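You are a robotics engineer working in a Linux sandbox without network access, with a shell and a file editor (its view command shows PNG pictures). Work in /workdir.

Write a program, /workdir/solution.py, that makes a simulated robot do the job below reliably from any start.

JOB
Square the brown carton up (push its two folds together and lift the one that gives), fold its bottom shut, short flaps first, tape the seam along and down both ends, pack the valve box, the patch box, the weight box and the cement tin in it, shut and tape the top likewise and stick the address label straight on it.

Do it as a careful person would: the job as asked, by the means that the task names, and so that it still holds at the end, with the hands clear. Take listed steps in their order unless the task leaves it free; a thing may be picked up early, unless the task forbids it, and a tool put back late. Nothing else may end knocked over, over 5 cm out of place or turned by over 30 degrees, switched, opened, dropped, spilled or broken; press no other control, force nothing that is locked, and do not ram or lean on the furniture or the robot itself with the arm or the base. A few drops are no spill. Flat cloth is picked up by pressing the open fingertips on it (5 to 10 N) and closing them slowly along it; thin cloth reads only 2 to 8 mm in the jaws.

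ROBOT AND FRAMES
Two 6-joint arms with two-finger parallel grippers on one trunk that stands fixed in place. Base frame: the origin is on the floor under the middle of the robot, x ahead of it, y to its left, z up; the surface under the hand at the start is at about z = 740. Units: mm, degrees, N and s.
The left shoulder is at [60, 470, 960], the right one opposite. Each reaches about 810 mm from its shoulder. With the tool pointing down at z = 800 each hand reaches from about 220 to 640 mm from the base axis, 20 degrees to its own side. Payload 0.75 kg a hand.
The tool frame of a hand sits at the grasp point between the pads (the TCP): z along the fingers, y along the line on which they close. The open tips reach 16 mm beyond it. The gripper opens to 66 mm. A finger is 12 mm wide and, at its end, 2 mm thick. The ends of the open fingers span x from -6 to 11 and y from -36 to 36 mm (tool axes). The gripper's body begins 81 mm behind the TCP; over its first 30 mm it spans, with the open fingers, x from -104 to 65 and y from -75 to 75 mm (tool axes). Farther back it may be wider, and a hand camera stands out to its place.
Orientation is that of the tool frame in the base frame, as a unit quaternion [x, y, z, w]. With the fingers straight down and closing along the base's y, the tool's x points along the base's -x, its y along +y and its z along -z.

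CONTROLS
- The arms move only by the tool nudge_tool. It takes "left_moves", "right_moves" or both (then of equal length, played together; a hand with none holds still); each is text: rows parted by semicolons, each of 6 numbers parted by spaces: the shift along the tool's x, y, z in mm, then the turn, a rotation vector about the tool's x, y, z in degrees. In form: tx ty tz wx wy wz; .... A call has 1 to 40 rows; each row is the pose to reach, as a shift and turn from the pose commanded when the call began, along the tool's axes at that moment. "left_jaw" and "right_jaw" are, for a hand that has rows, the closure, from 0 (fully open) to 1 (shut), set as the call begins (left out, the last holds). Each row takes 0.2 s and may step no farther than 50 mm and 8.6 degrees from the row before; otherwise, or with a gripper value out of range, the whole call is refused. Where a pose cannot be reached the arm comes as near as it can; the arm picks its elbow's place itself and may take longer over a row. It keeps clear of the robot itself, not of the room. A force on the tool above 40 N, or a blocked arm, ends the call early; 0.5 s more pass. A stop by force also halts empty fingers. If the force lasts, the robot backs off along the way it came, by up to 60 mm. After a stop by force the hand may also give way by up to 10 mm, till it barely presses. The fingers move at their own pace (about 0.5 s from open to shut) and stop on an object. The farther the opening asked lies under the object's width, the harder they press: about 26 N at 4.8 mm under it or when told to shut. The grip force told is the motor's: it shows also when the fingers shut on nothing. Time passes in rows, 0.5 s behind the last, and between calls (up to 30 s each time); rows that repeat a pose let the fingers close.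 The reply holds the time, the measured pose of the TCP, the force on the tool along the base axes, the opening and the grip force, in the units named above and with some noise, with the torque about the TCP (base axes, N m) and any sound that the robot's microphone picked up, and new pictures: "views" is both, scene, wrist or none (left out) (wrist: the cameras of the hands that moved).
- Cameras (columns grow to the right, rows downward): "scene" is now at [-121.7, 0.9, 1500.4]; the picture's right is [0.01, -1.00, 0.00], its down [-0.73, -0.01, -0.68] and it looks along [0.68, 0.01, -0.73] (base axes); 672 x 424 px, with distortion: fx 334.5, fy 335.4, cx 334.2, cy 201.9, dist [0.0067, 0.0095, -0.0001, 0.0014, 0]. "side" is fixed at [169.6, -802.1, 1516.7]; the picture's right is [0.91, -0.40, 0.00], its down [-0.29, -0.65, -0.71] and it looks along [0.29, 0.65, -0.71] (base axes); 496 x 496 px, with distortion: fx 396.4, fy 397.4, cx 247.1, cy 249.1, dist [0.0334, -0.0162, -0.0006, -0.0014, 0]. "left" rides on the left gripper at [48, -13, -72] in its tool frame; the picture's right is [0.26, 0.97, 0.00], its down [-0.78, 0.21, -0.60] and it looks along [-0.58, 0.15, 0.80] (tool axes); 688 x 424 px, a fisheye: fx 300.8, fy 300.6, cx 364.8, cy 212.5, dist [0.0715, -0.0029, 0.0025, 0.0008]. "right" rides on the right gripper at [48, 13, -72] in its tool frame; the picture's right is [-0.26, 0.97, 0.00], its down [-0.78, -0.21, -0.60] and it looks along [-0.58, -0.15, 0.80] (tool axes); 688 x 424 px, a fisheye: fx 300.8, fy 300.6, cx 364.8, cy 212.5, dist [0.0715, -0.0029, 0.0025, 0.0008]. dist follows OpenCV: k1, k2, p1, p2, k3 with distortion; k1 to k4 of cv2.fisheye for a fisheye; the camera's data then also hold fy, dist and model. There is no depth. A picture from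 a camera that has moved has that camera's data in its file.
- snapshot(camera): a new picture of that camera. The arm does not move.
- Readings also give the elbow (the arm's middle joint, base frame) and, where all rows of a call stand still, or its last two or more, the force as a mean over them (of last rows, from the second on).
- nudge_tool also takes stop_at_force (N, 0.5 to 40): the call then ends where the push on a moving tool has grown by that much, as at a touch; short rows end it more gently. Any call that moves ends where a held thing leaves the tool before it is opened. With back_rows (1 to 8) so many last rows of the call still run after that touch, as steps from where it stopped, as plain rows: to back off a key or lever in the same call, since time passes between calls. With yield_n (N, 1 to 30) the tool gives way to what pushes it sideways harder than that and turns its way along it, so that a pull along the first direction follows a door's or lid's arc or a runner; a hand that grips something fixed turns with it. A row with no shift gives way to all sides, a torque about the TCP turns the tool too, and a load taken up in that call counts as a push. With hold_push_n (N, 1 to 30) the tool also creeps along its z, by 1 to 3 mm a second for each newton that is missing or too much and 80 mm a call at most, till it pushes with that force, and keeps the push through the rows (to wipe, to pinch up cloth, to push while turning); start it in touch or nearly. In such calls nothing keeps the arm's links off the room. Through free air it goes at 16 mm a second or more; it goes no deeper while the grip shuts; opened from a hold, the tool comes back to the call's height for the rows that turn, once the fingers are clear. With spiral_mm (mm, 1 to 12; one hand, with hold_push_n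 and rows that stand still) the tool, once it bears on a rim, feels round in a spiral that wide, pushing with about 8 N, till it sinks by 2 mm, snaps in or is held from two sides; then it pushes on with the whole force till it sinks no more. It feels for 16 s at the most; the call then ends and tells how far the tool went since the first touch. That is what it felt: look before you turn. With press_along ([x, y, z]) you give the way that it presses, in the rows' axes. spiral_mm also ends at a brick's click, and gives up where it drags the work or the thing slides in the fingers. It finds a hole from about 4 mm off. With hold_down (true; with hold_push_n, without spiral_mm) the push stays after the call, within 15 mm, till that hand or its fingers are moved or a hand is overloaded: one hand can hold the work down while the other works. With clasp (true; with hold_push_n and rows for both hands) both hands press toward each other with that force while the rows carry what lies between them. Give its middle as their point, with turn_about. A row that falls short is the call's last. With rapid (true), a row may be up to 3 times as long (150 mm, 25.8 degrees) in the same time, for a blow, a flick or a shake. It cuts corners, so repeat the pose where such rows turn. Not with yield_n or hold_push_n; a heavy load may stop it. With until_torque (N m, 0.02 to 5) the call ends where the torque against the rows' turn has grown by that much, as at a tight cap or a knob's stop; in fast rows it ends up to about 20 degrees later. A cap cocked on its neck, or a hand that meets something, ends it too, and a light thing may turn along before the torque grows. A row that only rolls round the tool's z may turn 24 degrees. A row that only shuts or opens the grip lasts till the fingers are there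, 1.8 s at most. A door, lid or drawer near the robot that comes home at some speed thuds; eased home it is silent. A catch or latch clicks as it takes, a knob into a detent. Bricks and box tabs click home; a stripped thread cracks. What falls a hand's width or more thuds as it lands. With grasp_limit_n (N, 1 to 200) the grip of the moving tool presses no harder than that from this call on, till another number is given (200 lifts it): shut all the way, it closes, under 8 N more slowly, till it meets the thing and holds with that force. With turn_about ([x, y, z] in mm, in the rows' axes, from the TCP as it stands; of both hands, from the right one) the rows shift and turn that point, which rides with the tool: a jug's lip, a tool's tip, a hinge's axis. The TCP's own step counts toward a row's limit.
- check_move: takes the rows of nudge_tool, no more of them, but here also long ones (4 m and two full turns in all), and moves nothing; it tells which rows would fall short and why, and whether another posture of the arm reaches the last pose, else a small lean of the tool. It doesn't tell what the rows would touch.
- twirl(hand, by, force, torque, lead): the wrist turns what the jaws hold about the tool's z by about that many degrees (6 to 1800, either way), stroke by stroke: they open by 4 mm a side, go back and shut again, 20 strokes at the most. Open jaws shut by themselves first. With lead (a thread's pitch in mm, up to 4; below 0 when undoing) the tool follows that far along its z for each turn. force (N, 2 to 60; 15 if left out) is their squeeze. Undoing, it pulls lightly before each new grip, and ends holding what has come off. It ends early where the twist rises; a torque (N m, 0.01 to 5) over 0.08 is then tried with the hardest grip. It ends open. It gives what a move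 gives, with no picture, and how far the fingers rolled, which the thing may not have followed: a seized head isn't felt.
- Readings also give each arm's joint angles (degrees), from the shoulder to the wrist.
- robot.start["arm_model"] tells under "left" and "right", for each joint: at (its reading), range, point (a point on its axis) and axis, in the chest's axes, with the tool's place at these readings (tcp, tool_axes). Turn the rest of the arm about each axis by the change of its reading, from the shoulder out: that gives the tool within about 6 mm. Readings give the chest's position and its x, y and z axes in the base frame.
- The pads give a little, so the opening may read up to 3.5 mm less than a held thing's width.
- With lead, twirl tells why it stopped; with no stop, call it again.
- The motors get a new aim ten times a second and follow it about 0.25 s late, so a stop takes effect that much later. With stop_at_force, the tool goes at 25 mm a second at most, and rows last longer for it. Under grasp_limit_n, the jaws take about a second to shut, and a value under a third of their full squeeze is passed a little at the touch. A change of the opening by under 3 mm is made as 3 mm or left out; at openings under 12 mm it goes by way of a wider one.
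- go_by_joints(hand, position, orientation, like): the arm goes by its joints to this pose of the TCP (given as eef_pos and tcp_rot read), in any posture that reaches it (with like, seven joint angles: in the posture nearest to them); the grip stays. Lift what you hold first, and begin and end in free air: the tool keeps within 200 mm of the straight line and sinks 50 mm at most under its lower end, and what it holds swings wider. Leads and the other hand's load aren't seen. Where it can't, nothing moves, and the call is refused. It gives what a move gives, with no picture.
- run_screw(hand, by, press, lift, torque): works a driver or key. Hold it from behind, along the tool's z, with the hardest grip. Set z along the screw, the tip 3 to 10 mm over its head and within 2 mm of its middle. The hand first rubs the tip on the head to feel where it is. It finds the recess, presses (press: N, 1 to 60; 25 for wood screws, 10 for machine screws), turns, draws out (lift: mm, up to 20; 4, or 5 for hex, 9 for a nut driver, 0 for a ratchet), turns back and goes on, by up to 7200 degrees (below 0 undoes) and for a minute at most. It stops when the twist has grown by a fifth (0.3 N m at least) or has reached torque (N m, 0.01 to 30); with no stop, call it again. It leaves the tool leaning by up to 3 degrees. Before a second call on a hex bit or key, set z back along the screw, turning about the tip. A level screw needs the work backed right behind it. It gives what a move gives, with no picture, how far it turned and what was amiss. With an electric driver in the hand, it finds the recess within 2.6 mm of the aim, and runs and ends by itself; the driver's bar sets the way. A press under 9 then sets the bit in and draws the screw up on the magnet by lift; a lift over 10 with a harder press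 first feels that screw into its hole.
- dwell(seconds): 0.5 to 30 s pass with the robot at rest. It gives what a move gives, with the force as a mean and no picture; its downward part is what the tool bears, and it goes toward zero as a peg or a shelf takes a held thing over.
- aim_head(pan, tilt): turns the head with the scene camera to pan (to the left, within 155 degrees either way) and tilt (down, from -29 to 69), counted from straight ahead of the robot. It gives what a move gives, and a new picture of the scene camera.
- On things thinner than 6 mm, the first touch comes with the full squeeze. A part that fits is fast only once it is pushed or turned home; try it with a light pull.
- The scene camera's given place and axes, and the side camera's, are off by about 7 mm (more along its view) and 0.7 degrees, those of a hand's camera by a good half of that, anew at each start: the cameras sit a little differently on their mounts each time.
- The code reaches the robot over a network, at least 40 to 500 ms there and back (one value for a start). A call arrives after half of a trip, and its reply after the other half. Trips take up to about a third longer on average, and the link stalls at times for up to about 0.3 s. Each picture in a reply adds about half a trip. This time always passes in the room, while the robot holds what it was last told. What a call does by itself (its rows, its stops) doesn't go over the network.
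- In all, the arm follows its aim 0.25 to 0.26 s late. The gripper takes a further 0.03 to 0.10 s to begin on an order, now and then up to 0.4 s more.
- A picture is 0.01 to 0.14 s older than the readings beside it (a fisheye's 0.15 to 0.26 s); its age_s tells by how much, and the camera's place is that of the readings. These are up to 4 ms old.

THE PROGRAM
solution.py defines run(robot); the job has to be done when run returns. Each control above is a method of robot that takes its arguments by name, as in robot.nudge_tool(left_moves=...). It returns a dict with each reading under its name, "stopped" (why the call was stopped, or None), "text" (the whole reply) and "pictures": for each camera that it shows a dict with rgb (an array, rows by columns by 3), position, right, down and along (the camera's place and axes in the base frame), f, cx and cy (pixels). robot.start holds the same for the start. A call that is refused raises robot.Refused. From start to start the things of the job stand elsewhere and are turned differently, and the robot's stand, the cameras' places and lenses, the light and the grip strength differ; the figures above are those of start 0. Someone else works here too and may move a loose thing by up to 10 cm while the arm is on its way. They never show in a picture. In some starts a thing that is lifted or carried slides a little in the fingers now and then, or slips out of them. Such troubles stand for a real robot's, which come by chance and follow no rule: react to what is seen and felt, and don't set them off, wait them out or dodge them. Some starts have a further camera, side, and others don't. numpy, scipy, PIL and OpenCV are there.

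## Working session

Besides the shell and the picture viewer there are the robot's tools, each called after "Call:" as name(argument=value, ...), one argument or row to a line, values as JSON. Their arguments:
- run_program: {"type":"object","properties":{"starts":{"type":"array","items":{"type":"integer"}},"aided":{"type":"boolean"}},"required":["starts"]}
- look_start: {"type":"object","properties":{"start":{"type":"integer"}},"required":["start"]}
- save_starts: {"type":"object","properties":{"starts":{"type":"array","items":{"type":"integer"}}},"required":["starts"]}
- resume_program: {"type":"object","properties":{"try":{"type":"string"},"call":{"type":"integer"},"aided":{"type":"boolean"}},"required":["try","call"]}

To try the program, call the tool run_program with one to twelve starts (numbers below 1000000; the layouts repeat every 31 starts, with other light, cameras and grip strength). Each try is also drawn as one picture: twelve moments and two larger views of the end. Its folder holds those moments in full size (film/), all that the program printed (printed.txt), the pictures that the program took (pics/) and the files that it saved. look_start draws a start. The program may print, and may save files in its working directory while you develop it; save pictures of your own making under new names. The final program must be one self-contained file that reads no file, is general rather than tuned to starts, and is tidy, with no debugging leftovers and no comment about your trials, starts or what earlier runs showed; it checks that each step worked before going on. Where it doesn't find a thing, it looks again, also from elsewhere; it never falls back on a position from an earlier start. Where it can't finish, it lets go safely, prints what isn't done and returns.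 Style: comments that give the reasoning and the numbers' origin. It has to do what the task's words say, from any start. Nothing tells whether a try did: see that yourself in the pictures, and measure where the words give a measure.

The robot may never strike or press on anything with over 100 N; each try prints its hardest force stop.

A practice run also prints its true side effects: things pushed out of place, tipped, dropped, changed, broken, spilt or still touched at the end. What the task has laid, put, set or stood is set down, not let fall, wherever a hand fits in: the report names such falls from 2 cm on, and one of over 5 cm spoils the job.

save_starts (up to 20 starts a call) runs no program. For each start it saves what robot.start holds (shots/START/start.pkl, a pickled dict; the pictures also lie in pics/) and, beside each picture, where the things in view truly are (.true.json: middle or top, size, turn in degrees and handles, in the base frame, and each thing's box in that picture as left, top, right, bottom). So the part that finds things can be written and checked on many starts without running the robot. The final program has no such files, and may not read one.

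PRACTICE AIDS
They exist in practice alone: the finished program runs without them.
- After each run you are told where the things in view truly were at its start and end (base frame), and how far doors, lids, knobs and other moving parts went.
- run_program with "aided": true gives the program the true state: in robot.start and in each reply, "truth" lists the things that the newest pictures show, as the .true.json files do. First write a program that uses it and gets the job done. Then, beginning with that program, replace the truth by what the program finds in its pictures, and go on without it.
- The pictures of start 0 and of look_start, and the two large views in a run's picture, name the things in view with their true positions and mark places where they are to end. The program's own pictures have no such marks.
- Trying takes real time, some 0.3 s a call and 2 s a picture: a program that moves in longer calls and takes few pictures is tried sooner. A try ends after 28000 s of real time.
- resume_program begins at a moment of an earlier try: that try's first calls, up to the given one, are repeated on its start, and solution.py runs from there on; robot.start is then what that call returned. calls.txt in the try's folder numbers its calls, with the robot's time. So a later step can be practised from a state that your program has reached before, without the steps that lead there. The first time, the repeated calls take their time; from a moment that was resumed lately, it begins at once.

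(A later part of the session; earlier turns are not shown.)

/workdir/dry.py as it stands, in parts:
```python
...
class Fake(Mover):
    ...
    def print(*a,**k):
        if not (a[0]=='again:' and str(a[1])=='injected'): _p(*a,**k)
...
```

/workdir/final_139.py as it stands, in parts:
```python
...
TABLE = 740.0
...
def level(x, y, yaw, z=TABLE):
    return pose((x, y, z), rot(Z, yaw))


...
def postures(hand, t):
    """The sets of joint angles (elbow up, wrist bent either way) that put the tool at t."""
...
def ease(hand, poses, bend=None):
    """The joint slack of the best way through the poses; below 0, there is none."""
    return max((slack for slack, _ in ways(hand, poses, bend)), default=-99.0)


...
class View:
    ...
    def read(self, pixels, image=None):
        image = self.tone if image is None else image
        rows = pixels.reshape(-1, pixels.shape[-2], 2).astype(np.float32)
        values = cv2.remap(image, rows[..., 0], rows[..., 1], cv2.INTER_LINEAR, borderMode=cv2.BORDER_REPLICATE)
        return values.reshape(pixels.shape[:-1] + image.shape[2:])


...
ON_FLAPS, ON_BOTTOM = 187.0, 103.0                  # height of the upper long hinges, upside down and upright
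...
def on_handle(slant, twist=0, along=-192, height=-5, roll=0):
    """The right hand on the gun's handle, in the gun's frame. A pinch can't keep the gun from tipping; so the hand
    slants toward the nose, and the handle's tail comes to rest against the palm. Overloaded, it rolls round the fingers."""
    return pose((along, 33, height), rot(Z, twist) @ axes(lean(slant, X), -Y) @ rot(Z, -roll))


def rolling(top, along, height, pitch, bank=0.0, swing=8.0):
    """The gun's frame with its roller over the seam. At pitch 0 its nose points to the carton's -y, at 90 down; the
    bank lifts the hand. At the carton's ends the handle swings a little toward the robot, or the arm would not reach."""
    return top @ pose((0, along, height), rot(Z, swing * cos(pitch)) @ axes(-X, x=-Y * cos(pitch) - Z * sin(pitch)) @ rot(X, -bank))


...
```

```bash
cd /workdir && sed -n 345,623p src/g_job.py
```

```text
        if self.again and self.sweep is None:
            self.look_round()
        self.plan()
        self.rearrange(self.in_the_way)

    # ------------------------------------------------------------ squaring up

    def slide_flat(self):
        """Presses on the flat carton and drags it to the chosen spot: the pads hold it better than the bench does."""
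        bot, around = self.bot, FIXED + tuple(SIZES)
        bot.clear_off(L)
        for drags in range(12):
            bot.clear_off(R)
            self.see_flat(bot.see(), (*self.flat[:2, 3], yaw_of(self.flat)), (110, 110), 24)
            far, turn = gap(self.flat, self.squaring_spot)
            log("margin", self.squaring_margin(self.flat, around), far, turn)  # dev
            if far < 25 + 5 * drags and turn < 6 + drags and self.squaring_margin(self.flat, around) > 8 - drags:
                return
            point, shift, frames = self.next_drag(self.flat, around)
            bot.travel(R, [on_flat(point, 60), on_flat(point, -7), on_flat(point + shift, -7)])
            bot.move({R: on_flat(point, 2)}, mm=12, jaws={R: 0})
            # 6 mm of give in the arm presses with about 14 N, and then the hand trails by 4 mm.
            bot.press({R: -3 * Z}, {R: 5})
            bot.shift({R: shift + 4 * unit(shift)}, mm=12, rest=1)
            bot.shift({R: 70 * Z}, mm=20)
            self.flat = frames[-1]
        raise Trouble("the flat carton won't slide")

    def pry_open(self):
        """Pushes the folds together and carries the right one up, till the walls stand. Returns the flat carton's frame."""
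        bot, left, right = self.bot, self.bot.arm[L], self.bot.arm[R]
        paths = squaring_paths(self.flat)
        for hand in (L, R):
            bot.travel(hand, paths[hand])
        bot.move({hand: shifted(paths[hand][1], 18 * Z) for hand in (L, R)}, jaws={L: OPEN, R: OPEN})
        bot.settle(L, R)
        # Both hands feel for the bench. The left stays pressed on it, as a stop. The right fold is 4 mm above it.
        bot.shift({L: -18 * Z, R: -18 * Z}, mm=6)
        bot.press({L: -2.5 * Z, R: -2 * Z}, {L: 5.5, R: 3})
        rep("touch")  # dev
        if max(at(arm.pose, TIP * Z)[2] for arm in (left, right)) > TABLE + 11:
            raise Trouble("a hand has come down on the flat carton")
        height = right.pose[2, 3] + 4
        bot.move({R: pose((*right.aim[:2, 3], height), right.aim[:3, :3])})
        bot.settle(R)
        # With less than about 24 N the carton tips up without opening.
        push = self.flat[:3, 1]
        for _ in range(16):
            bot.shift({R: 5 * push + np.clip(height - right.pose[2, 3], -2, 2) * Z}, mm=3)
            if right.lag(push) > 19 or right.force @ push < -28:
                break
        else:
            raise Trouble("the flat carton gives no hold")
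        log("push", "lag %.1f" % right.lag(push), "z %.1f" % (right.pose[2, 3] - height), right.force, left.force)  # dev
        bot.shift({R: 45 * Z + 3 * push}, mm=5)
        kt("lifted"); rep("", [R])  # dev
        flat = self.flat @ pose((0, at(inv(self.flat) @ left.pose, TIP * Z)[1], 0))
        bot.move({R: [raising(flat, angle) for angle in (22, 30, 40, 48)]}, mm=6, deg=3)
        kt("48"); rep("", [R])  # dev
        # The left hand leans back, out of the rising wall's way.
        bot.move({L: at_left_fold(flat, -3, 2, 50), R: raising(flat, 56)}, mm=5, deg=3)
        bot.send({R: [raising(flat, angle) for angle in range(58, 87, 2)]})
        kt("86"); rep("", [R])  # dev
        bot.move({L: [shifted(left.aim, 40 * Z), shearing(flat @ pose(-120 * Y), 90)[L]]}, mm=10, deg=3)
        return flat

    def bend(self, base, start, end):
        """Bends the walls from the angle start to end, and holds them while the creases set."""
        bot, home, back = self.bot, lying_spot(self.flat), end < 90
        path = [shearing(blend(base, home, s), start + s * (end - start), 0, back) for s in np.linspace(0, 1, 20)]
        bot.move({hand: [step[hand] for step in path] for hand in (L, R)}, mm=10)
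        kt("bent %d" % end); rep()  # dev
        bot.call("dwell", seconds=15)
        path = [shearing(home, angle, out, back) for angle, out in ((end, 0), ((end + 90) / 2, 3), (90, 10), (90, 40))]
        bot.move({hand: [step[hand] for step in path] + [shifted(path[-1][hand], 50 * Z)] for hand in (L, R)}, mm=10)

    def fit_lying(self, view, skews):
        home = lying_spot(self.flat)
        guesses = [(*at(home, (0, HALF_SHORT * sin(skew), 0))[:2], yaw_of(home), skew) for skew in skews]
        return locate(view, lying_model, guesses, *(((90, 90), 30) if self.again else ((36, 60), 9)), (8, 8, 3, 8))

    def see_lying(self, skews):
        """Returns the frame under the lying carton, and by how much its walls lean."""
        self.bot.clear_off(L, R)
        x, support = self.fit_lying(self.bot.see(), skews)
        log("lying", x, "%.2f" % support, carton_words())  # dev
        if support < 0.4:
            raise Trouble("the opened carton isn't seen")
        self.top = lying_frame(x)
        wide = 125 + abs(HALF_SHORT * sin(x[3]))
        self.room.solids["carton"] = [Solid(level(*x[:3]), (-140, -wide, 0), (140, wide, 180))]
        return level(*x[:3]) @ pose(-HALF_SHORT * sin(x[3]) * Y), x[3]

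    def square_up(self):
        """The creases keep about 0.7 of a bend that is held, more or less by the card; so bend, look and bend again."""
        bot, end = self.bot, 126
        if not self.opened:
            self.slide_flat()
            self.flat, self.opened = self.pry_open(), True
            self.room.solids["carton"] = [Solid(lying_spot(self.flat), (-150, -150, 0), (150, 150, 180))]
            self.bend(self.flat @ pose(-120 * Y), 90, end)
        for _ in range(5):
            base, skew = self.see_lying((-30, -15, 0, 15))
            # Friction in the creases holds the walls anywhere within some degrees; that is put right once it stands.
            if -5 < skew < 10:
                return
            end = min(140, max(end, 110) - 0.8 * skew) if skew < 0 else 75
            path = [shearing(base, 90 + skew, out, skew > 0) for out in (40, 0)]
            for hand in (L, R):
                bot.travel(hand, [shifted(path[0][hand], 50 * Z), path[0][hand], shearing(lying_spot(self.flat), end, 0, skew > 0)[hand]])
            bot.move({hand: [step[hand] for step in path] for hand in (L, R)}, mm=15, jaws={L: OPEN, R: OPEN})
            self.bend(base, 90 + skew, end)
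        raise Trouble("the carton won't stay square")

    def stands(self):
        self.bot.clear_off(L, R)
        view = self.bot.see()
        standing, lying = self.fit_standing(view, self.taping_spot, [UPRIGHT], 2)[1], self.fit_lying(view, [0])[1]
        log("stands %.2f lies %.2f" % (standing, lying))  # dev
        return standing > lying

    def stand_up(self):
        if not (self.again and self.stands()):
            if self.again:
                self.square_up()
            self.tip_up()
            if not self.stands():
                raise Trouble("the carton has fallen back")
        self.top = self.taping_spot
        self.see_flaps(UPRIGHT, doubt=1)

    def pinch(self, hand):
        """The card reads over 2 mm in the jaws."""
        self.bot.grip({hand: 0}, grasp_limit_n=200)
        rep("pinch", [hand])  # dev
        if self.bot.arm[hand].width < 1:
            raise Trouble("the flap isn't in the fingers")

    def tip_up(self):
        bot = self.bot
        path = standing_path(self.top, self.taping_spot)
        bot.grip({R: 44}, 1)
        bot.travel(R, path)
        bot.settle(R)
        bot.move({R: path[1]}, mm=15)
        self.pinch(R)
        bot.move({R: path[2:-1]}, mm=12, deg=4, rest=2)
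        kt("up"); rep("", [R])  # dev
        bot.grip({R: 30})
        bot.move({R: path[-1]}, mm=15)
        self.note_standing(self.taping_spot, FLAP)

    def note_standing(self, top, above):
        self.top = top
        self.room.solids["carton"] = [carton_solid(top, above)]

    def fit_standing(self, view, top, guesses, doubt):
        """guesses: for the upper flaps. The greater the doubt (0 to 2), the farther round top the carton is sought."""
        reach, turn = ((18, 6), (42, 15), (108, 30))[doubt]
        # Once it is taped, it stays square.
        skews = ((0,), (0, -12), (0, -15, -30))[doubt * (self.gun_home is None)]
        guesses = [(*top[:2, 3], yaw_of(top), skew, *flaps) for flaps in guesses for skew in skews]
        return locate(view, standing_model(top[2, 3] - TABLE), guesses, (reach, reach), turn, (8, 8, 3, 3, 8, 8, 8, 8))

    def see_standing(self, *guesses, doubt=None):
        """Finds the standing carton again. Returns the angles of its upper flaps."""
        view = self.bot.see()
        x, support = self.fit_standing(view, self.top, guesses, 2 * bool(self.again) if doubt is None else doubt)
        log("standing", x, "%.2f" % support, carton_words())  # dev
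        if support < 0.4 and doubt != 2:
            return self.see_standing(*guesses, doubt=2)
        if support < 0.4:
            raise Trouble("the carton isn't seen standing")
        top = level(*x[:3], self.top[2, 3])
        self.skew, self.shut = x[3], looks_shut(view, top)
        flaps = vec(*SHUT) if self.shut else x[4:]
        self.note_standing(top, FLAP * cos(np.abs(flaps).min()))
        return flaps

    def see_flaps(self, *guesses, doubt=None):
        """As see_standing, with the hands clear. A carton that is off its place for folding and taping is put there;
        both arms reach across it, so there is little play to either side."""
        self.bot.clear_off(L, R)
        flaps = self.see_standing(*guesses or (UPRIGHT, *HALF_FOLDED, SHUT), doubt=doubt)
        if np.any(gap(self.top, self.taping_spot) > vec(30, 10)) or abs(self.top[1, 3] - self.taping_spot[1, 3]) > 17:
            self.slide_to(self.taping_spot, flaps)
        return flaps

    # ------------------------------------------------------------ folding

    def fold_short(self):
        """Both short flaps at once, so that the pushes cancel; far past level and held there, as they spring back."""
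        bot = self.bot
        if self.again:
            self.see_flaps()
        if self.top[2, 3] > TABLE + ON_BOTTOM + 1:
            self.true_up()
        arcs = {hand: [pushing_short(self.top, hand, angle) for angle in range(0, 121, 10)] for hand in (L, R)}
        for hand in (L, R):
            bot.travel(hand, [pushing_short(self.top, hand, 0, 40)] + arcs[hand])
        bot.grip({L: OPEN, R: OPEN}, 1)
        bot.settle(L, R)
        bot.move(arcs, mm=8)
        kt("short"); rep()  # dev
        bot.call("dwell", seconds=10)
        bot.move({hand: [pushing_short(self.top, hand, angle, off) for angle, off in ((100, 4), (80, 6), (50, 15), (20, 50))]
                  for hand in (L, R)}, mm=15)
        bot.clear_off(L, R)
        if self.see_standing(HALF_FOLDED[0])[:2].min() < 45:
            raise Trouble("the short flaps don't stay folded")

    def fold_long(self, begun=False):
        """The short flaps have to be level, or the long ones jam on them: the right fingers wedge them down.
        That is no longer needed once the far flap leans over them."""
        far = 0
        if begun or self.again:
            self.bot.back_off(L)
            flaps = self.see_flaps()
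            # The head sees the far flap nearly edge-on; once both were folded, they have sprung back alike.
            # Past 40 degrees the lower of the open fingers would come too near the end wall.
            far = min(40, flaps[3] if flaps[3] > 25 else flaps[2] * (flaps[2] > 15))
            if not far and flaps[:2].min() < 45:
                self.fold_short()
        bot, top, right = self.bot, self.top, self.bot.arm[R]
        bot.travel(R, [wedging(top, 120), wedging(top, -33), straddling(top, 0, 60), straddling(top, 90, 60), straddling(top, 90, -45)])
        bot.travel(L, [pinching(top, far, -45)] + [pinching(top, angle) for angle in (far, 55, 80)])
        bot.grip({L: OPEN, R: OPEN}, 1)
        if not far:
            bot.move({R: wedging(top, 45)})
            bot.settle(L, R)
            bot.move({R: wedging(top, -16)}, mm=6)
            # A little give in the jaws keeps the flaps' edges from snapping past level.
            bot.grip({R: right.width - 2.5}, 2)
            bot.move({R: wedging(top, -33)}, mm=4)
            kt("wedged"); rep("", [R])  # dev
        bot.move({L: pinching(top, far)}, mm=15)
        self.pinch(L)
        bot.move({L: [pinching(top, angle) for angle in np.linspace(far, 55, 12)]})
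        kt("55"); rep()  # dev
        bot.grip({R: 10})
        bot.move({R: wedging(top, 110)}, mm=15)
        bot.move({L: [pinching(top, angle) for angle in range(60, 81, 5)]})
        kt("80"); rep("", [L])  # dev
        # The near flap is pushed close to the left hand, which keeps the carton from sliding and turning.
        beside = straddling(top, 0, 60, 28)
        bot.move({R: [shifted(beside, 56 * Z), beside]}, mm=20, deg=8, jaws={R: OPEN})
        bot.move({R: [straddling(top, angle, 60) for angle in range(0, 81, 10)]}, mm=6)
        kt("near"); rep()  # dev
        bot.call("dwell", seconds=5)
        bot.move({R: [straddling(top, 60, 60, 3), straddling(top, 40, 60, 14), straddling(top, 30, 60, 24), straddling(top, 30, -45, 24)]}, mm=15)
        kt("over"); rep("", [R])  # dev
        bot.move({R: [straddling(top, angle, -45) for angle in (40, 50, 60, 68)]}, mm=6)
        bot.move({L: pinching(top, 66)}, deg=4)
        bot.grip({L: 22})
        kt("hand over"); rep()  # dev
        bot.move({L: [pinching(top, 66, -18), shifted(pinching(top, 66, -30), 50 * Z)]}, mm=12)
        bot.move({R: [straddling(top, 80, -45), straddling(top, 90, -45), straddling(top, 90, -45, -10)]}, mm=5, rest=2)
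        kt("shut"); rep("", [R])  # dev
        self.note_standing(top, 2)
        self.hold_shut()
        kt("held"); rep()  # dev
        bot.shift({R: 70 * Z}, mm=12)
        if not self.holding_shut():
            raise Trouble("the long flaps don't lie flat")

    def hold_shut(self):
        bot = self.bot
        bot.grip({L: OPEN}, 1)
        bot.travel(L, [holding_seam(self.top, 50), holding_seam(self.top, -55)])
        bot.settle(L)
        bot.move({L: holding_seam(self.top, -30)}, mm=8, rest=2)

    def holding_shut(self):
        """Whether the left fingertips are on the seam, no higher than flaps that lie flat would let them be."""
        if self.top is None:
            return False
        x, y, z = at(inv(self.top) @ self.bot.arm[L].pose, TIP * Z)
        log("seam hold", vec(x, y, z))  # dev
        return abs(x) < 20 and abs(y - 20) < 30 and -12 < z < 14
```

```bash
cd /workdir && sed -n 260,499p src/h_job.py; sed -n 110,243p src/a_geometry.py
```

```text
    def finish_taping(self):
        """A gap in the tape gets a second strip over it."""
        for strips in range(3):
            self.put_gun_back()
            if self.tape_is_whole():
                return
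            print("tape has a gap")  # dev
            if strips < 2:
                self.lay_tape()
        raise Trouble("the tape has a gap")

    # ------------------------------------------------------------ moving the carton

    def clasp(self, hands, steps, jaws):
        """Takes the carton between the hands and through some steps. hands(*step, mm off the walls) gives their poses."""
        bot, way = self.bot, steps[0][0][:3, 1]

        def poses(some, out):
            return {hand: [hands(*step, out)[hand] for step in some] for hand in (L, R)}

        bot.grip(jaws, 1)
        for hand, beside in poses(steps, 18).items():
            bot.travel(hand, [shifted(beside[0], 70 * Z)] + beside + poses(steps[-1:], -10)[hand])
        bot.move(poses(steps[:1], 18), mm=20)
        bot.settle(L, R)
        # 13 mm of give between the two arms clasps with about 10 N. With the joints' friction on top of it,
        # much more would read as a force stop; so the clasp is also eased for the last step.
        for out in range(-3, -22, -2):
            bot.move(poses(steps[:1], out), mm=6, rest=1)
            give = sum(arm.lag(MIRROR[hand] * way) for hand, arm in bot.arm.items())
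            log("give", out, round(give, 1), *[arm.force for arm in bot.arm.values()])  # dev
            if give > 8:
                break
        else:
            raise Trouble("the carton isn't between the hands")
        out -= (13 - give) / 2
        held = poses(steps[:-1], out)
        bot.move({hand: held[hand] + poses(steps[-1:], out + 1.5)[hand] for hand in (L, R)}, mm=10, deg=5, rest=1)
        kt("carried"); rep()  # dev
        bot.move(poses(steps[-1:], 18), mm=5)
        bot.shift({L: 70 * Z, R: 70 * Z}, mm=12)

    def true_up(self):
        """The standing carton may have sheared, and its flaps would then jam. It is held for 5 s some way past square."""
        for k in range(5):
            if abs(self.skew) < 5 + k / 2:
                return
            past = np.clip(-(0.3 + 0.2 * k) * self.skew, -15, 15)
            axis = at_level(self.top, ON_FLAPS - 24)
            self.clasp(truing, [(axis, twist, askew_for_reach(axis)) for twist in [self.skew] + [past] * 25 + [0]], {L: OPEN, R: 0})
            self.see_flaps()
        raise Trouble("the carton won't stand square")

    def slide_to(self, spot, flaps):
        """Slides the standing carton over the bench."""
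        height = self.top[2, 3] - TABLE
        goal = at_level(spot, height)
        for slides in range(5):
            self.bot.clear_off(L, R)
            self.see_standing(flaps, doubt=1)
            far, turn = gap(self.top, goal)
            if far < 14 + 5 * slides and turn < 4 + slides:
                return
            route = sliding(self.top, goal) if far > (19 if slides else 50) else [self.top, goal]
            # Hands that come askew turn the carton as they clasp it.
            route = [axis @ askew_for_reach(axis) for axis in (at_level(frame, height - 24) for frame in route)]
            self.clasp(shoving, [(axis,) for axis in chain(route, 40, 10)], {L: 0, R: OPEN})
            self.note_standing(goal, FLAP * cos(flaps[0]))
        raise Trouble("the carton won't slide to its place")

    def see_roll(self):
        """By how many degrees the taped carton is still to be turned over."""
        self.bot.clear_off(L, R)
        view, down, up = self.bot.see(), at_level(self.top, ON_FLAPS), at_level(self.top, ON_BOTTOM)
        fits = {180: self.fit_standing(view, down, [SHUT], 2), 0: self.fit_standing(view, up, [UPRIGHT], 2),
                90: locate(view, half_turned_model, [(*up[:2, 3], yaw_of(up))], (108, 108), 30, (8, 8, 3))}
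        # Both ways up have much the same outline, so the light on the upper end has a say.
        even = looks_shut(view, level(*fits[0][0][:3], down[2, 3]))
        log("turned", even, {k: (f[0][:3], round(f[1], 2)) for k, f in fits.items()})  # dev
        roll = max(fits, key=lambda roll: fits[roll][1] - 0.08 * (roll == (0 if even else 180)))
        self.note_standing(level(*fits[roll][0][:3], (down if roll else up)[2, 3]) @ pose(24 * X * (roll == 90)), FLAP * (roll == 0))
        return roll

    def turn_over(self):
        roll = self.see_roll() if self.again else 180
        if roll == 180:
            self.slide_to(self.packing_spot, SHUT)
        if roll:
            # With the tips far apart, only one of them would bear if the hand is a degree askew.
            self.clasp(turning, turning_steps(self.top, roll), {L: 0, R: 26})
            if self.see_roll():
                raise Trouble("the carton hasn't turned over")

    # ------------------------------------------------------------ packing

    def pack(self, name):
        bot = self.bot
        if name not in self.goods:
            return
        self.slide_to(self.packing_spot, UPRIGHT)
        # A good that has slipped or been moved may first need a better place, and the carton out of the way for that.
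        if not self.packing(self.goods[name], self.top):
            if not self.parking(self.goods[name], self.top, False):
                self.slide_back()
            self.rearrange(lambda good: good.name == name, self.top)
            self.slide_to(self.packing_spot, UPRIGHT)
        top = self.take(name, lambda good: self.packing(good, self.top))
        path = packing_path(top, *self.carried[:2])
        bot.travel(L, path)
        bot.settle(L)
        # The hand has 15 mm to spare between the long flaps. If it lands on the edge of one, it tries to either side.
        for inward in (0, 9, -9):
            above, tool = (shifted(p, -inward * np.sign(SLOTS[name][0]) * top[:3, 0]) for p in path[1:])
            bot.move({L: [above, shifted(tool, 25 * Z)]}, mm=14)
            log("lowered", inward, "lag %.1f" % bot.arm[L].lag(-Z), bot.arm[L].force)  # dev
            if bot.arm[L].lag(-Z) < 8:
                break
        else:
            raise Trouble("the hand doesn't fit between the flaps")
        bot.settle(L)
        bot.move({L: shifted(tool, -2 * Z)}, mm=6, rest=1)
        rep("put", [L])  # dev
        self.release()
        bot.move({L: [above, path[0]]}, mm=16)
        self.see_good(name)
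        if name in self.goods:
            raise Trouble(f"the {name} isn't in the carton")

    def slide_back(self):
        """The flaps are lower now, so the hand that folds them needs more room from the robot's own stand."""
        self.taping_spot = at_level(shifted(self.taping_spot, max(0, 400 - self.taping_spot[0, 3]) * X), ON_BOTTOM)
        self.slide_to(self.taping_spot, UPRIGHT)

    # ------------------------------------------------------------ the label

    def see_label(self):
        label = find_label(self.bot.see(), FEEDER_TOP, LABEL_WHITE, 0, lambda p: p[0] > 400 and on_bench(p))
        if label is None:
            raise Trouble("the label isn't seen on its feeder")
        log("label", label[:2, 3], round(yaw_of(label), 1))  # dev
        self.label = label
        self.room.solids.update(feeder_solids(label))

    def take_label(self):
        """The fingers come askew by the twist; without it, the wrist would be straight over the carton."""
        bot = self.bot

        def margin(choice):
            path = peeling(self.label, *choice)
            return min(self.room.clearance(hand_balls(L, path[:3], 26), skip=("feeder", "nook")), ease(L, path), ease(L, sticking(self.top, choice[1])))

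        for _ in range(3):
            bot.clear_off(L)
            self.see_label()
            choice = max(itertools.product((20, 30), (-38, -30, -22, 0, 15, 22)), key=margin)
            bot.travel(L, peeling(self.label, *choice))
            bot.grip({L: 26}, 3)
            x, support = fit_edges([bot.see(L)], label_model(FEEDER_TOP), (*self.label[:2, 3], yaw_of(self.label)), (4, 4, 2), (14, 8, 4))
            log("label way", choice, round(margin(choice)), x, "%.2f" % support)  # dev
            if support > 0.3:
                break
        path = peeling(level(*x, FEEDER_TOP) if support > 0.3 else self.label, *choice)
        for tool in path[1:3]:
            bot.move({L: tool}, mm=10)
            bot.settle(L)
        bot.grip({L: 0}, 6, grasp_limit_n=200)
        bot.move({L: path[3:]}, mm=6)
        bot.arm[L].carry(points_as_balls([(0, 0, 60)], 10))
        self.twist = choice[1]

    def see_held_label(self):
        """The label's turn and shift in the left fingers, as the right hand's camera sees it hanging."""
        bot, top = self.bot, self.top
        bot.grip({R: OPEN}, 1)
        bot.travel(L, sticking(top, self.twist))
        for along, height in ((125, 85), (140, 70), (110, 100)):
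            bot.travel(R, [dabbing(top, along, height), dabbing(top, 45, 0), dabbing(top, -50, 0)])
            bot.settle(L, R)
            bot.grip({L: 0}, 1)
            view, pinch = bot.see(R), bot.arm[L].pose @ inv(on_label(0, self.twist)) @ pose((15 - LABEL_HALF[0]) * X)
            x, support = max((fit_edges([view], held_label_model(pinch), guess, (6, 6, 8, 6), (24, 12, 6, 3))
                              for guess in grid((-6, 6), [0], (-12, 0, 12), (10, 17))), key=lambda f: f[1])
            log("held label", x, "%.2f" % support)  # dev
            if support > 0.45:
                return x[2], x[1]
        # If it is still on its feeder, the fingers have missed it.
        bot.clear_off(R, L)
        self.see_label()
        bot.arm[L].load = None
        raise Trouble("the label isn't in the fingers")

    def stick_label(self):
        bot = self.bot
        if self.label is None:
            return
        if bot.arm[L].load is None:
            bot.clear_off(L, R)
            self.see_standing(SHUT)
            self.take_label()
        top = self.top
        turn, across = self.see_held_label()
        path = sticking(top, self.twist - turn, -across)
        bot.grip({R: 46}, 1)
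        bot.move({L: path[0]})
        bot.settle(L)
        self.label = bot.arm[L].load = None
        bot.move({L: path[1:]}, mm=5)
        # The right hand presses the label down, and holds it while the left finger is drawn off the glue.
        # It dabs with about 10 N, as a wipe would drag the carton along.
        dabs = [[dabbing(top, along, height) for height in (12, -6, -6, 12)] for along in range(50, -51, -10)]
        bot.move({R: sum(dabs[:5], []) + dabs[5][:3]}, mm=9)
        bot.move({L: shifted(path[-1], 5 * Z)}, jaws={L: 14}, rest=3)
        bot.move({L: [shifted(path[-1], top[:3, :3] @ d) for d in ((0, 35, 7), (0, 65, 90))]}, mm=8)
        bot.move({R: dabs[5][3:] + sum(dabs[6:], []) + [dabbing(top, -50, 70)]}, mm=9)

    def check_label(self):
        bot = self.bot
        bot.clear_off(L, R)
        self.see_standing(SHUT)
        place = label_place(self.top)
        label = find_label(bot.see(), place[2, 3], LABEL_SHEET, yaw_of(place), lambda p: norm((p - place[:3, 3])[:2]) < 60)
        if label is None:
            raise Trouble("the label isn't seen on the carton")
        log("stuck", (inv(place) @ label)[:2, 3], wrap(yaw_of(label) - yaw_of(place), 180), Spy.T.get("address label"))  # dev
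        if abs(wrap(yaw_of(label) - yaw_of(place), 180)) > 8:
            raise Trouble("the label is askew")


def run(robot):
    job = Job(robot)
    steps = job.steps()
    for k, (_, step) in enumerate(steps):
        try:
            job.attempt(step)
        except Exception as trouble:
            job.let_go()
            print(f"Stopped, as {trouble}. Not done: {'; '.join(words for words, _ in steps[k:])}.")
            return
    print("Done: the carton is packed, taped and labelled.")
    return np.column_stack([np.cross(y, z), y, z])


def lean(deg, way):
    """Straight down, leant by deg toward the level direction way."""
    return -Z * cos(deg) + unit(way) * sin(deg)


def blend(a, b, s):
    return pose(a[:3, 3] * (1 - s) + b[:3, 3] * s, a[:3, :3] @ rotv(s * logr(a[:3, :3].T @ b[:3, :3])))


def gap(a, b):
    turn = math.degrees(math.acos(min(1.0, max(-1.0, (np.sum(a[:3, :3] * b[:3, :3]) - 1) / 2))))
    return norm(a[:3, 3] - b[:3, 3]), turn


def between(a, b, mm=30, deg=6):
    """Poses after a up to b, in steps no longer than mm and deg."""
    d, r = gap(a, b)
    n = max(1, math.ceil(max(d / mm, r / deg) - 1e-6))
    return [blend(a, b, (k + 1) / n) for k in range(n)]


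def chain(poses, mm=30, deg=6):
    return [poses[0]] + [t for a, b in zip(poses, poses[1:]) for t in between(a, b, mm, deg)]


def grid(*ranges):
    return np.array(list(itertools.product(*ranges)), float)


def block(xs, ys, zs):
    return grid(xs, ys, zs)


def ring(x, y, radius, heights, n=16):
    return np.array([(x + radius * cos(360 * k / n), y + radius * sin(360 * k / n), z) for z in heights for k in range(n)])


# ---------------------------------------------------------------- the arm
# Link lengths and joint ranges are those of robot.start["arm_model"]; the third of its seven joints is fixed.

SHOULDER = {L: vec(60, 470, 960), R: vec(60, -470, 960)}
MIRROR = {L: -1.0, R: 1.0}
STAND_EDGE, STAND_TOP = 186.0, 835.0    # of the platform that both arms are bolted to
UPPER_ARM, FOREARM, WRIST = vec(59.55, 0, 300), 300.0, 199.7
Q_LO, Q_HI = vec(-175, -104, 2, -175, -105, -175), vec(175, 70, 178, 175, 126, 175)
BENT = 38.0     # an elbow angle that is safely short of straight, which is 11
# What each joint's reading lacks of its true angle; the calibration fills this in.
ZERO = {L: np.zeros(6), R: np.zeros(6)}


def links(hand, q):
    """Elbow, wrist and tool pose."""
    m = MIRROR[hand]
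    r2 = rot(Z, m * q[0]) @ rot(Y, q[1])
    r3 = r2 @ rot(Y, q[2])
    elbow = SHOULDER[hand] + r2 @ UPPER_ARM
    wrist = elbow + r3[:, 2] * FOREARM
    r6 = r3 @ rot(Z, m * q[3]) @ rot(Y, q[4]) @ rot(Z, m * q[5])
    return elbow, wrist, pose(wrist + r6[:, 2] * WRIST, r6)


def fk(hand, q):
    return links(hand, q)[2]


def slack_of_joints(hand, q):
    """Degrees left to the nearest end of a joint's range. A nearly straight elbow counts as an end too: the joints'
    friction then reads as a force along the arm, at 30 degrees as enough for a force stop."""
    return min(np.min(q - Q_LO - ZERO[hand]), np.min(Q_HI + ZERO[hand] - q), (q[2] - 24) / 2)


def postures(hand, t):
    """The sets of joint angles (elbow up, wrist bent either way) that put the tool at t."""
    m = MIRROR[hand]
    w = t[:3, 3] - WRIST * t[:3, 2] - SHOULDER[hand]
    upper = norm(UPPER_ARM)
    c = (w @ w - upper ** 2 - FOREARM ** 2) / (2 * upper * FOREARM)
    if abs(c) > 1:
        return []
    bend, knee = math.acos(c), math.atan2(UPPER_ARM[0], UPPER_ARM[2])
    q1 = math.degrees(math.atan2(w[1], w[0]))
    q2 = math.degrees(math.atan2(math.hypot(w[0], w[1]), w[2]) - knee
                      - math.atan2(FOREARM * math.sin(bend), upper + FOREARM * math.cos(bend)))
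    q3 = math.degrees(bend + knee)
    r = (rot(Z, q1) @ rot(Y, q2 + q3)).T @ t[:3, :3]
    found = []
    for s in (1, -1):
        q5 = s * math.degrees(math.acos(min(1.0, max(-1.0, r[2, 2]))))
        q4 = math.degrees(math.atan2(s * r[1, 2], s * r[0, 2]))
        q6 = math.degrees(math.atan2(s * r[2, 1], -s * r[2, 0]))
        found.append(vec(m * q1, q2, q3, m * q4, q5, m * q6))
    return [q for q in found if slack_of_joints(hand, q) > -4]


def wrist_motor(hand, q):
    """The middle of the motor that stands out to one side of the wrist."""
    return at(fk(hand, np.r_[q[:5], 0]), (-50, 0, 45 - WRIST))


def slack_of_posture(hand, q):
    """Also counts a nearly straight wrist, where small turns of the tool swing the forearm's roll about, and the
    mm between the wrist's motor and the robot's own stand."""
    x, _, z = wrist_motor(hand, q)
    return min(slack_of_joints(hand, q), abs(q[4]) - 6, max(x - STAND_EDGE, z - STAND_TOP) - 32)


def ik(hand, t, near):
    return min(postures(hand, t), key=lambda q: np.abs(q - near)[3:].sum(), default=None)


def follow(hand, poses, q):
    """Joint angles along the poses from q on, or None where the arm would have to jump."""
    path = []
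    for t in poses:
        before, q = q, ik(hand, t, q)
        if q is None or np.abs(q - before).max() > 45:
            return None
        path.append(q)
    return path


def ways(hand, poses, bend=None):
    """(joint slack, first joint angles) for each posture that carries through all the poses. bend: the wrist's sign."""
    poses = chain(poses, 50, 8)
    paths = filter(None, (follow(hand, poses, q) for q in postures(hand, poses[0]) if bend is None or bend * q[4] > 0))
    return [(min(slack_of_posture(hand, q) for q in path), path[0]) for path in paths]


def ease(hand, poses, bend=None):
    """The joint slack of the best way through the poses; below 0, there is none."""
    return max((slack for slack, _ in ways(hand, poses, bend)), default=-99.0)
```

```bash
cd /workdir && cat t58.py | head -30; grep -h "held \[" runs/130_start9*/log.txt runs/138*/log.txt | head -20; grep -h "far end" runs/130_start9*/log.txt | head; grep -n "can't reach" runs/12[0-9]_*/log.txt runs/13[0-9]_*/log.txt runs/1[23]*/printed.txt | head -20
```

```text
exec(open('t57.py').read().split('random.seed')[0])
# per layout: the plan, which goods get parked where, and the final grasp's room from the feeder
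out=[]
for n in [int(a) for a in sys.argv[1:]]:
    J=mk(n); J.again=0; J.squaring_spot=None; J.plan(); moves=[]
    def take(name,choose):
        g=J.goods[name]; grasp,bend,there=choose(g); moves.append('%s(%d)'%(name[0],J.room.clearance(hand_balls(L,[g.frame@grasp],g.opening),only=('feeder',)))); return there
    J.take=take; J.set_down=J.note_good
    try: J.rearrange(J.in_the_way)
    except Trouble as e: moves.append('FAIL '+str(e))
    fin=[]
    for name in SIZES:
        g=J.goods.get(name); c=J.packing(g,J.packing_spot)
        fin.append('%s:%s'%(name[0],'NONE' if c is None else int(J.room.clearance(hand_balls(L,[g.frame@c[0]],g.opening),only=('feeder',)))))
    print(n,*moves,'|',*fin)
#247 held [  49.4   -0.6 -194.8  -10.4   -0.7] 0.78 w 21.8 roller [-158.2 -499.9 -111.9]
#250 held [  49.9    0.1 -193.    -9.4   -0.9] 0.77 w 21.8 roller [  -0.7 -200.9   15.4]
#254 held [  49.4    0.1 -194.1   -8.7   -1. ] 0.85 w 21.8 roller [  -2.  -146.9  -42.2]
#266 held [  50.6   -0.7 -193.6   -9.2   -0.8] 0.85 w 21.8 roller [   3.1 -116.4   34.9]
#284 held [  49.7   -0.9 -194.8   -8.3   -0.4] 0.76 w 21.8 roller [ -3.4 146.3  -3.9]
#297 held [  50.    -0.6 -193.6   -9.3   -0.5] 0.90 w 21.8 roller [ -3.3 161.1 105.4]
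#534 held [  49.5   -0.4 -196.1  -10.3   -0.6] 0.81 w 21.8 roller [-144.9 -485.7  -26. ]
#537 held [  50.1   -0.1 -195.5   -9.    -0.8] 0.81 w 21.8 roller [  -1.  -202.1   14.7]
#541 held [  49.5    0.1 -194.8   -8.3   -0.7] 0.83 w 21.8 roller [  -3.3 -147.1  -39.3]
#553 held [  50.5   -1.  -195.    -8.9   -0.9] 0.74 w 21.8 roller [   2.  -116.5   33.2]
#571 held [  49.6   -0.5 -196.1   -8.8   -0.7] 0.82 w 21.8 roller [ -1.3 149.2  -2.8]
#591 held [  50.6    0.6 -195.8   -8.6    0.2] 0.90 w 22.1 roller [  0.2 167.4 103.8]
#218 held [  48.3   -0.2 -193.9  -10.8   -0.3] 0.79 w 21.9 roller [-126.5 -439.2 -104.2]
#221 held [  48.4   -0.1 -194.4  -12.1   -0.6] 0.76 w 21.9 roller [  -4.8 -201.5   12. ]
#225 held [  48.1    0.4 -193.6  -11.8   -0.9] 0.79 w 21.9 roller [  -0.5 -147.9  -40.9]
#237 held [  48.5   -0.5 -194.1  -12.5   -0.9] 0.76 w 21.9 roller [   0.1 -115.9   32.5]
#255 held [  47.6   -0.6 -194.7  -11.9   -0.5] 0.74 w 21.9 roller [ -2.8 147.6  -2.6]
#269 held [  47.8   -0.1 -194.2  -11.6   -0.3] 0.80 w 21.9 roller [ -1.2 163.8 106.1]
#511 held [  48.4   -0.2 -192.7  -10.7   -0.3] 0.78 w 21.9 roller [-111.6 -437.2  -19.6]
#514 held [  48.5   -0.2 -193.2  -11.5   -0.6] 0.76 w 21.9 roller [  -5.9 -200.6   12.6]
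#235 far end [ 2.1 -0.  -1.6  1.3] 0.39
#317 far end [ 2.1  2.1 -0.3  0.5] 0.27
#522 far end [ 2.9  0.8 -1.1 -0.8] 0.29
#611 far end [ 1.1  1.2 -0.   0.6] 0.27
#206 far end [-0.1  2.4 -1.   1.5] 0.36
#289 far end [-0.   6.  -0.5  1.3] 0.31
#499 far end [-1.6  4.4  0.1  1.6] 0.39
#585 far end [-0.5  4.5  0.1  2. ] 0.36
#237 far end [-1.2 -0.8 -1.   3.2] 0.44
#318 far end [-1.1  0.2 -0.4  2.8] 0.37
runs/121_start61/log.txt:7:#666 PRINT again: the left arm can't reach [424. -54. 898.] [('lay_tape', 2380), ('hold_for_taping', 2368), ('see_flaps', 2064)]
runs/126_start70/log.txt:86:#210 PRINT again: the right arm can't reach [ 621. -468. 1069.] [('lay_tape', 2394), ('travel', 1237)]
runs/121_start61/printed.txt:1:again: the left arm can't reach [424. -54. 898.] [('lay_tape', 2380), ('hold_for_taping', 2368), ('see_flaps', 2064)]
runs/126_start70/printed.txt:1:again: the right arm can't reach [ 621. -468. 1069.] [('lay_tape', 2394), ('travel', 1237)]
runs/139_start106/printed.txt:1:Trying again, as the right arm can't reach [ 651. -439. 1060.].
runs/139_start106/printed.txt:2:Trying again, as the right arm can't reach [ 650. -440. 1061.].
runs/139_start106/printed.txt:3:Trying again, as the right arm can't reach [ 652. -440. 1062.].
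runs/139_start106/printed.txt:4:Trying again, as the right arm can't reach [ 651. -439. 1060.].
runs/139_start106/printed.txt:5:Trying again, as the right arm can't reach [ 652. -441. 1063.].
runs/139_start106/printed.txt:6:Stopped, as the right arm can't reach [ 652. -440. 1062.]. Not done: tape the bottom; put the gun back and check the bottom's tape; turn the carton over; pack the valve box; pack the patch box; pack the weight box; pack the cement tin; slide the carton back; fold the top's short flaps; fold the top's long flaps; tape the top; put the gun back and check the top's tape; stick the label on; check the label.
```

```bash
cd /workdir && cat > t59.py <<'EOF'
exec(open('final_139.py').read())
np.set_printoptions(precision=1,suppress=True,linewidth=200)
route = [(-200, 20, 135), (-150, -38, 153), (-113, 35, 90), (110, 0, 90), (148, -6, 19, 7, 12), (160, 110, 70)]
def prof(top,hold,route=route):
    P=[rolling(top,*s)@on_handle(*hold) for s in route]
    out=[]
    for a,b in zip(P,P[1:]): out.append(ease(R,[a,b],1))
    return P[0][:3,3],np.array(out),ease(R,P,1)
if __name__=='__main__':
  for H in (ON_FLAPS,ON_BOTTOM):
    for x,y,p in ((395,-182,40),(413,-168,45),(413,-168,42),(413,-175,45),(405,-168,45),(378,-182,40),(378,-168,45),(400,-165,50),(425,-182,40),(378,-199,30),(378,-165,30),(410,-165,30)):
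        top=level(x,y,p,TABLE+H)
        print(H,(x,y,p),*prof(top,(49,0,-194,-10,0)))
  top=level(413,-168,45,TABLE+ON_FLAPS)
  for s in route:
    t=rolling(top,*s)@on_handle(49,0,-194,-10,0)
    print(s,t[:3,3],[q for q in postures(R,t) if q[4]>0])
EOF
python3 t59.py; sed -n 70,95p runs/126_start70/log.txt | cut -c1-200
```

```text
187.0 (395, -182, 40) [ 622.4 -462.1 1060.8] [11.8 21.9 29.2 23.8 11.9] 11.812556009457627
187.0 (413, -168, 45) [ 663.9 -427.2 1060.8] [-99.   10.6  24.5  27.7  13.1] -99.0
187.0 (413, -168, 42) [ 650.  -440.  1060.8] [ 1.2 16.1 25.8 24.1 10.1] 1.1546097454256294
187.0 (413, -175, 45) [ 663.9 -434.2 1060.8] [-99.   10.   24.8  28.8  14.4] -99.0
187.0 (405, -168, 45) [ 655.9 -427.2 1060.8] [-99.   12.9  25.5  27.5  13.4] -99.0
187.0 (378, -182, 40) [ 605.4 -462.1 1060.8] [15.9 25.  31.  23.3 12.6] 12.571938171855589
187.0 (378, -168, 45) [ 628.9 -427.2 1060.8] [ 8.  19.4 28.7 26.6 14.4] 7.978809403188539
187.0 (400, -165, 50) [ 672.6 -401.4 1060.8] [-99.    2.7  23.8  32.2  17.2] -99.0
187.0 (425, -182, 40) [ 652.4 -462.1 1060.8] [-0.4 15.6 25.6 24.4 10.3] -0.362992619642327
187.0 (378, -199, 30) [ 553.3 -514.3 1060.8] [27.  34.5 34.6 13.4  5.3] 5.321432914440994
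187.0 (378, -165, 30) [ 553.3 -480.3 1060.8] [ 29.1  33.5  32.2  -1.  -99. ] -99.0
187.0 (410, -165, 30) [ 585.3 -480.3 1060.8] [ 24.3  30.4  30.2   0.5 -99. ] -99.0
103.0 (395, -182, 40) [ 622.4 -462.1  976.8] [16.7 16.7 30.  26.1 24.8] 16.682685422718485
103.0 (413, -168, 45) [ 663.9 -427.2  976.8] [ 3.9  5.9 29.3 29.3 25.6] 3.896790864233992
103.0 (413, -168, 42) [ 650.  -440.   976.8] [11.1 11.1 30.1 26.4 23.6] 11.143203047965514
103.0 (413, -175, 45) [ 663.9 -434.2  976.8] [ 3.1  5.4 29.  29.  26.5] 3.0805870057445492
103.0 (405, -168, 45) [ 655.9 -427.2  976.8] [ 7.4  8.1 29.3 29.3 25.9] 7.370234567191222
103.0 (378, -182, 40) [ 605.4 -462.1  976.8] [19.6 19.6 30.2 25.6 25.2] 19.573927409648142
103.0 (378, -168, 45) [ 628.9 -427.2  976.8] [14.2 14.2 29.6 28.7 26.5] 14.242986089924543
103.0 (400, -165, 50) [ 672.6 -401.4  976.8] [-99.   -1.3  28.5  27.9  28.7] -99.0
103.0 (425, -182, 40) [ 652.4 -462.1  976.8] [10.7 10.7 30.  26.7 23.7] 10.66180638066659
103.0 (378, -199, 30) [ 553.3 -514.3  976.8] [28.5 28.5 32.1 16.4 16.4] 16.37022227559441
103.0 (378, -165, 30) [ 553.3 -480.3  976.8] [30.3 30.3 32.8  5.7  5.7] 5.658566368007797
103.0 (410, -165, 30) [ 585.3 -480.3  976.8] [26.4 26.4 32.8  6.4  6.4] 6.425169937394951
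(-200, 20, 135) [ 663.9 -427.2 1060.8] []
(-150, -38, 153) [ 642.3 -416.2  947.7] [array([-13.3,  56.4,  45.2,  69. ,  92.4, -31.7])]
(-113, 35, 90) [ 523.3 -264.2 1156. ] [array([ 17. ,   6.4,  73. ,  20. ,  64.5, -30.8])]
(110, 0, 90) [ 365.6 -106.5 1121. ] [array([51.8, -2.8, 91.1, -5.7, 51.1,  8.8])]
(148, -6, 19, 7, 12) [ 171.9   44.2 1014. ] [array([ 98.8,  31.5,  79.4, -72.7,  82.5,  27.2])]
(160, 110, 70) [ 280.4  -23.7 1230.6] [array([ 76.2,  13.3,  50.2, -32.8,  84.9,  14.4])]
#181  r at [ 410.5 -226.4  967.9] err [1.9 1.7 5.8] [ 0.3 -0.7 -0. ] F [-4.4 -5.2  5.4] w 65.9
#184 shut K [ 386.  -188.8  876.2] yaw 39.2 l_z -0.00 h_z -1.00 th 88 lb=90 rb=90 fb=90 kb=87 rt=0 kt=3
#184  r at [ 413.6 -223.6  947.9] err [ 2.2  2.3 15.2] [ 1.1 -1.6  0.2] F [ 8.4  3.  26.8] w 65.3
#191 held K [ 386.  -189.6  876.2] yaw 39.3 l_z -0.00 h_z -1.00 th 88 lb=90 rb=90 fb=90 kb=90 rt=0 ft=0
#191  l at [ 367.2 -172.4  944. ] err [ 6.2 -8.7 36.7] [-3.4 -2.6 -0.8] F [  6.1 -18.3  19.7] w 65.9
#191  r at [ 413.2 -224.3  948. ] err [ 1.9  1.6 15.2] [ 1.3 -1.7  0.1] F [ 3.5 -1.2 23.6] w 65.9
#192 seam hold [-0.7  8.9  8.1]
#192 === done 6 fold the bottom's long flaps cpu 1 t 420.0
#193 seam hold [-0.9  9.   7.5]
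#194 standing [ 387.5 -190.2   39.4   -1.5   93.3   90.3   89.3   87.3] 0.58 K [ 385.  -190.1  876.2] yaw 39.3 l_z 0.00 h_z -1.00 th 88 lb=90 rb=90 fb=90 kb=90 lt=-1 ft=0
#194 seam hold [-4.7 14.1  7.5]
#198 far end [ 0.3  7.2 -0.4  0.2] 0.38
#201 gun [ 637.7 -398.6  769. ] 32 1.0
#210 held [  48.1    0.2 -196.8  -18.4   -7.4] 0.49 w 20.8 roller [  41.4 -303.9 -100. ]
#210 held [  56.5   -0.2 -205.8  -23.4   -3. ] 0.63 w 20.8 roller [  31.5 -313.  -127.1]
#210 held [  56.5   -0.2 -205.8  -23.4   -3. ] 0.63 w 20.8 roller [  31.5 -313.  -127.1]
#210 PRINT again: the right arm can't reach [ 621. -468. 1069.] [('lay_tape', 2394), ('travel', 1237)]
#210 seam hold [-2.4 -4.2  7.7]
#212 seam hold [ 1.2 10.2  8.8]
#214 held [  55.3   -0.  -191.3  -18.4    4.3] 0.47 w 20.8 roller [  14.9 -330.8    5.9]
#214 held [  56.4    0.  -206.   -23.    -3.6] 0.61 w 20.8 roller [  32.8 -315.4   -3.1]
#214 held [  56.4    0.  -206.   -23.    -3.6] 0.61 w 20.8 roller [  32.8 -315.4   -3.1]
#223 laid r at [ 444.1 -478.5  763. ] err [-0.9  0.1  3. ] [-0.3 -0.6  0.3] F [ 1.8 -0.9 11.2] w 20.5
#227 gun [ 632.1 -408.7  769. ] 32 1.0
#228 seam hold [ 0.4 12.1  8.7]
#229 standing [ 389.1 -192.1   39.4   -2.7   87.3   92.4   93.9   87.1] 0.52 K [ 384.9 -189.8  876.2] yaw 39.2 l_z 0.00 h_z -1.00 th 88 lb=89 rb=89 fb=89 kb=90 lt=-1 kt=2
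```

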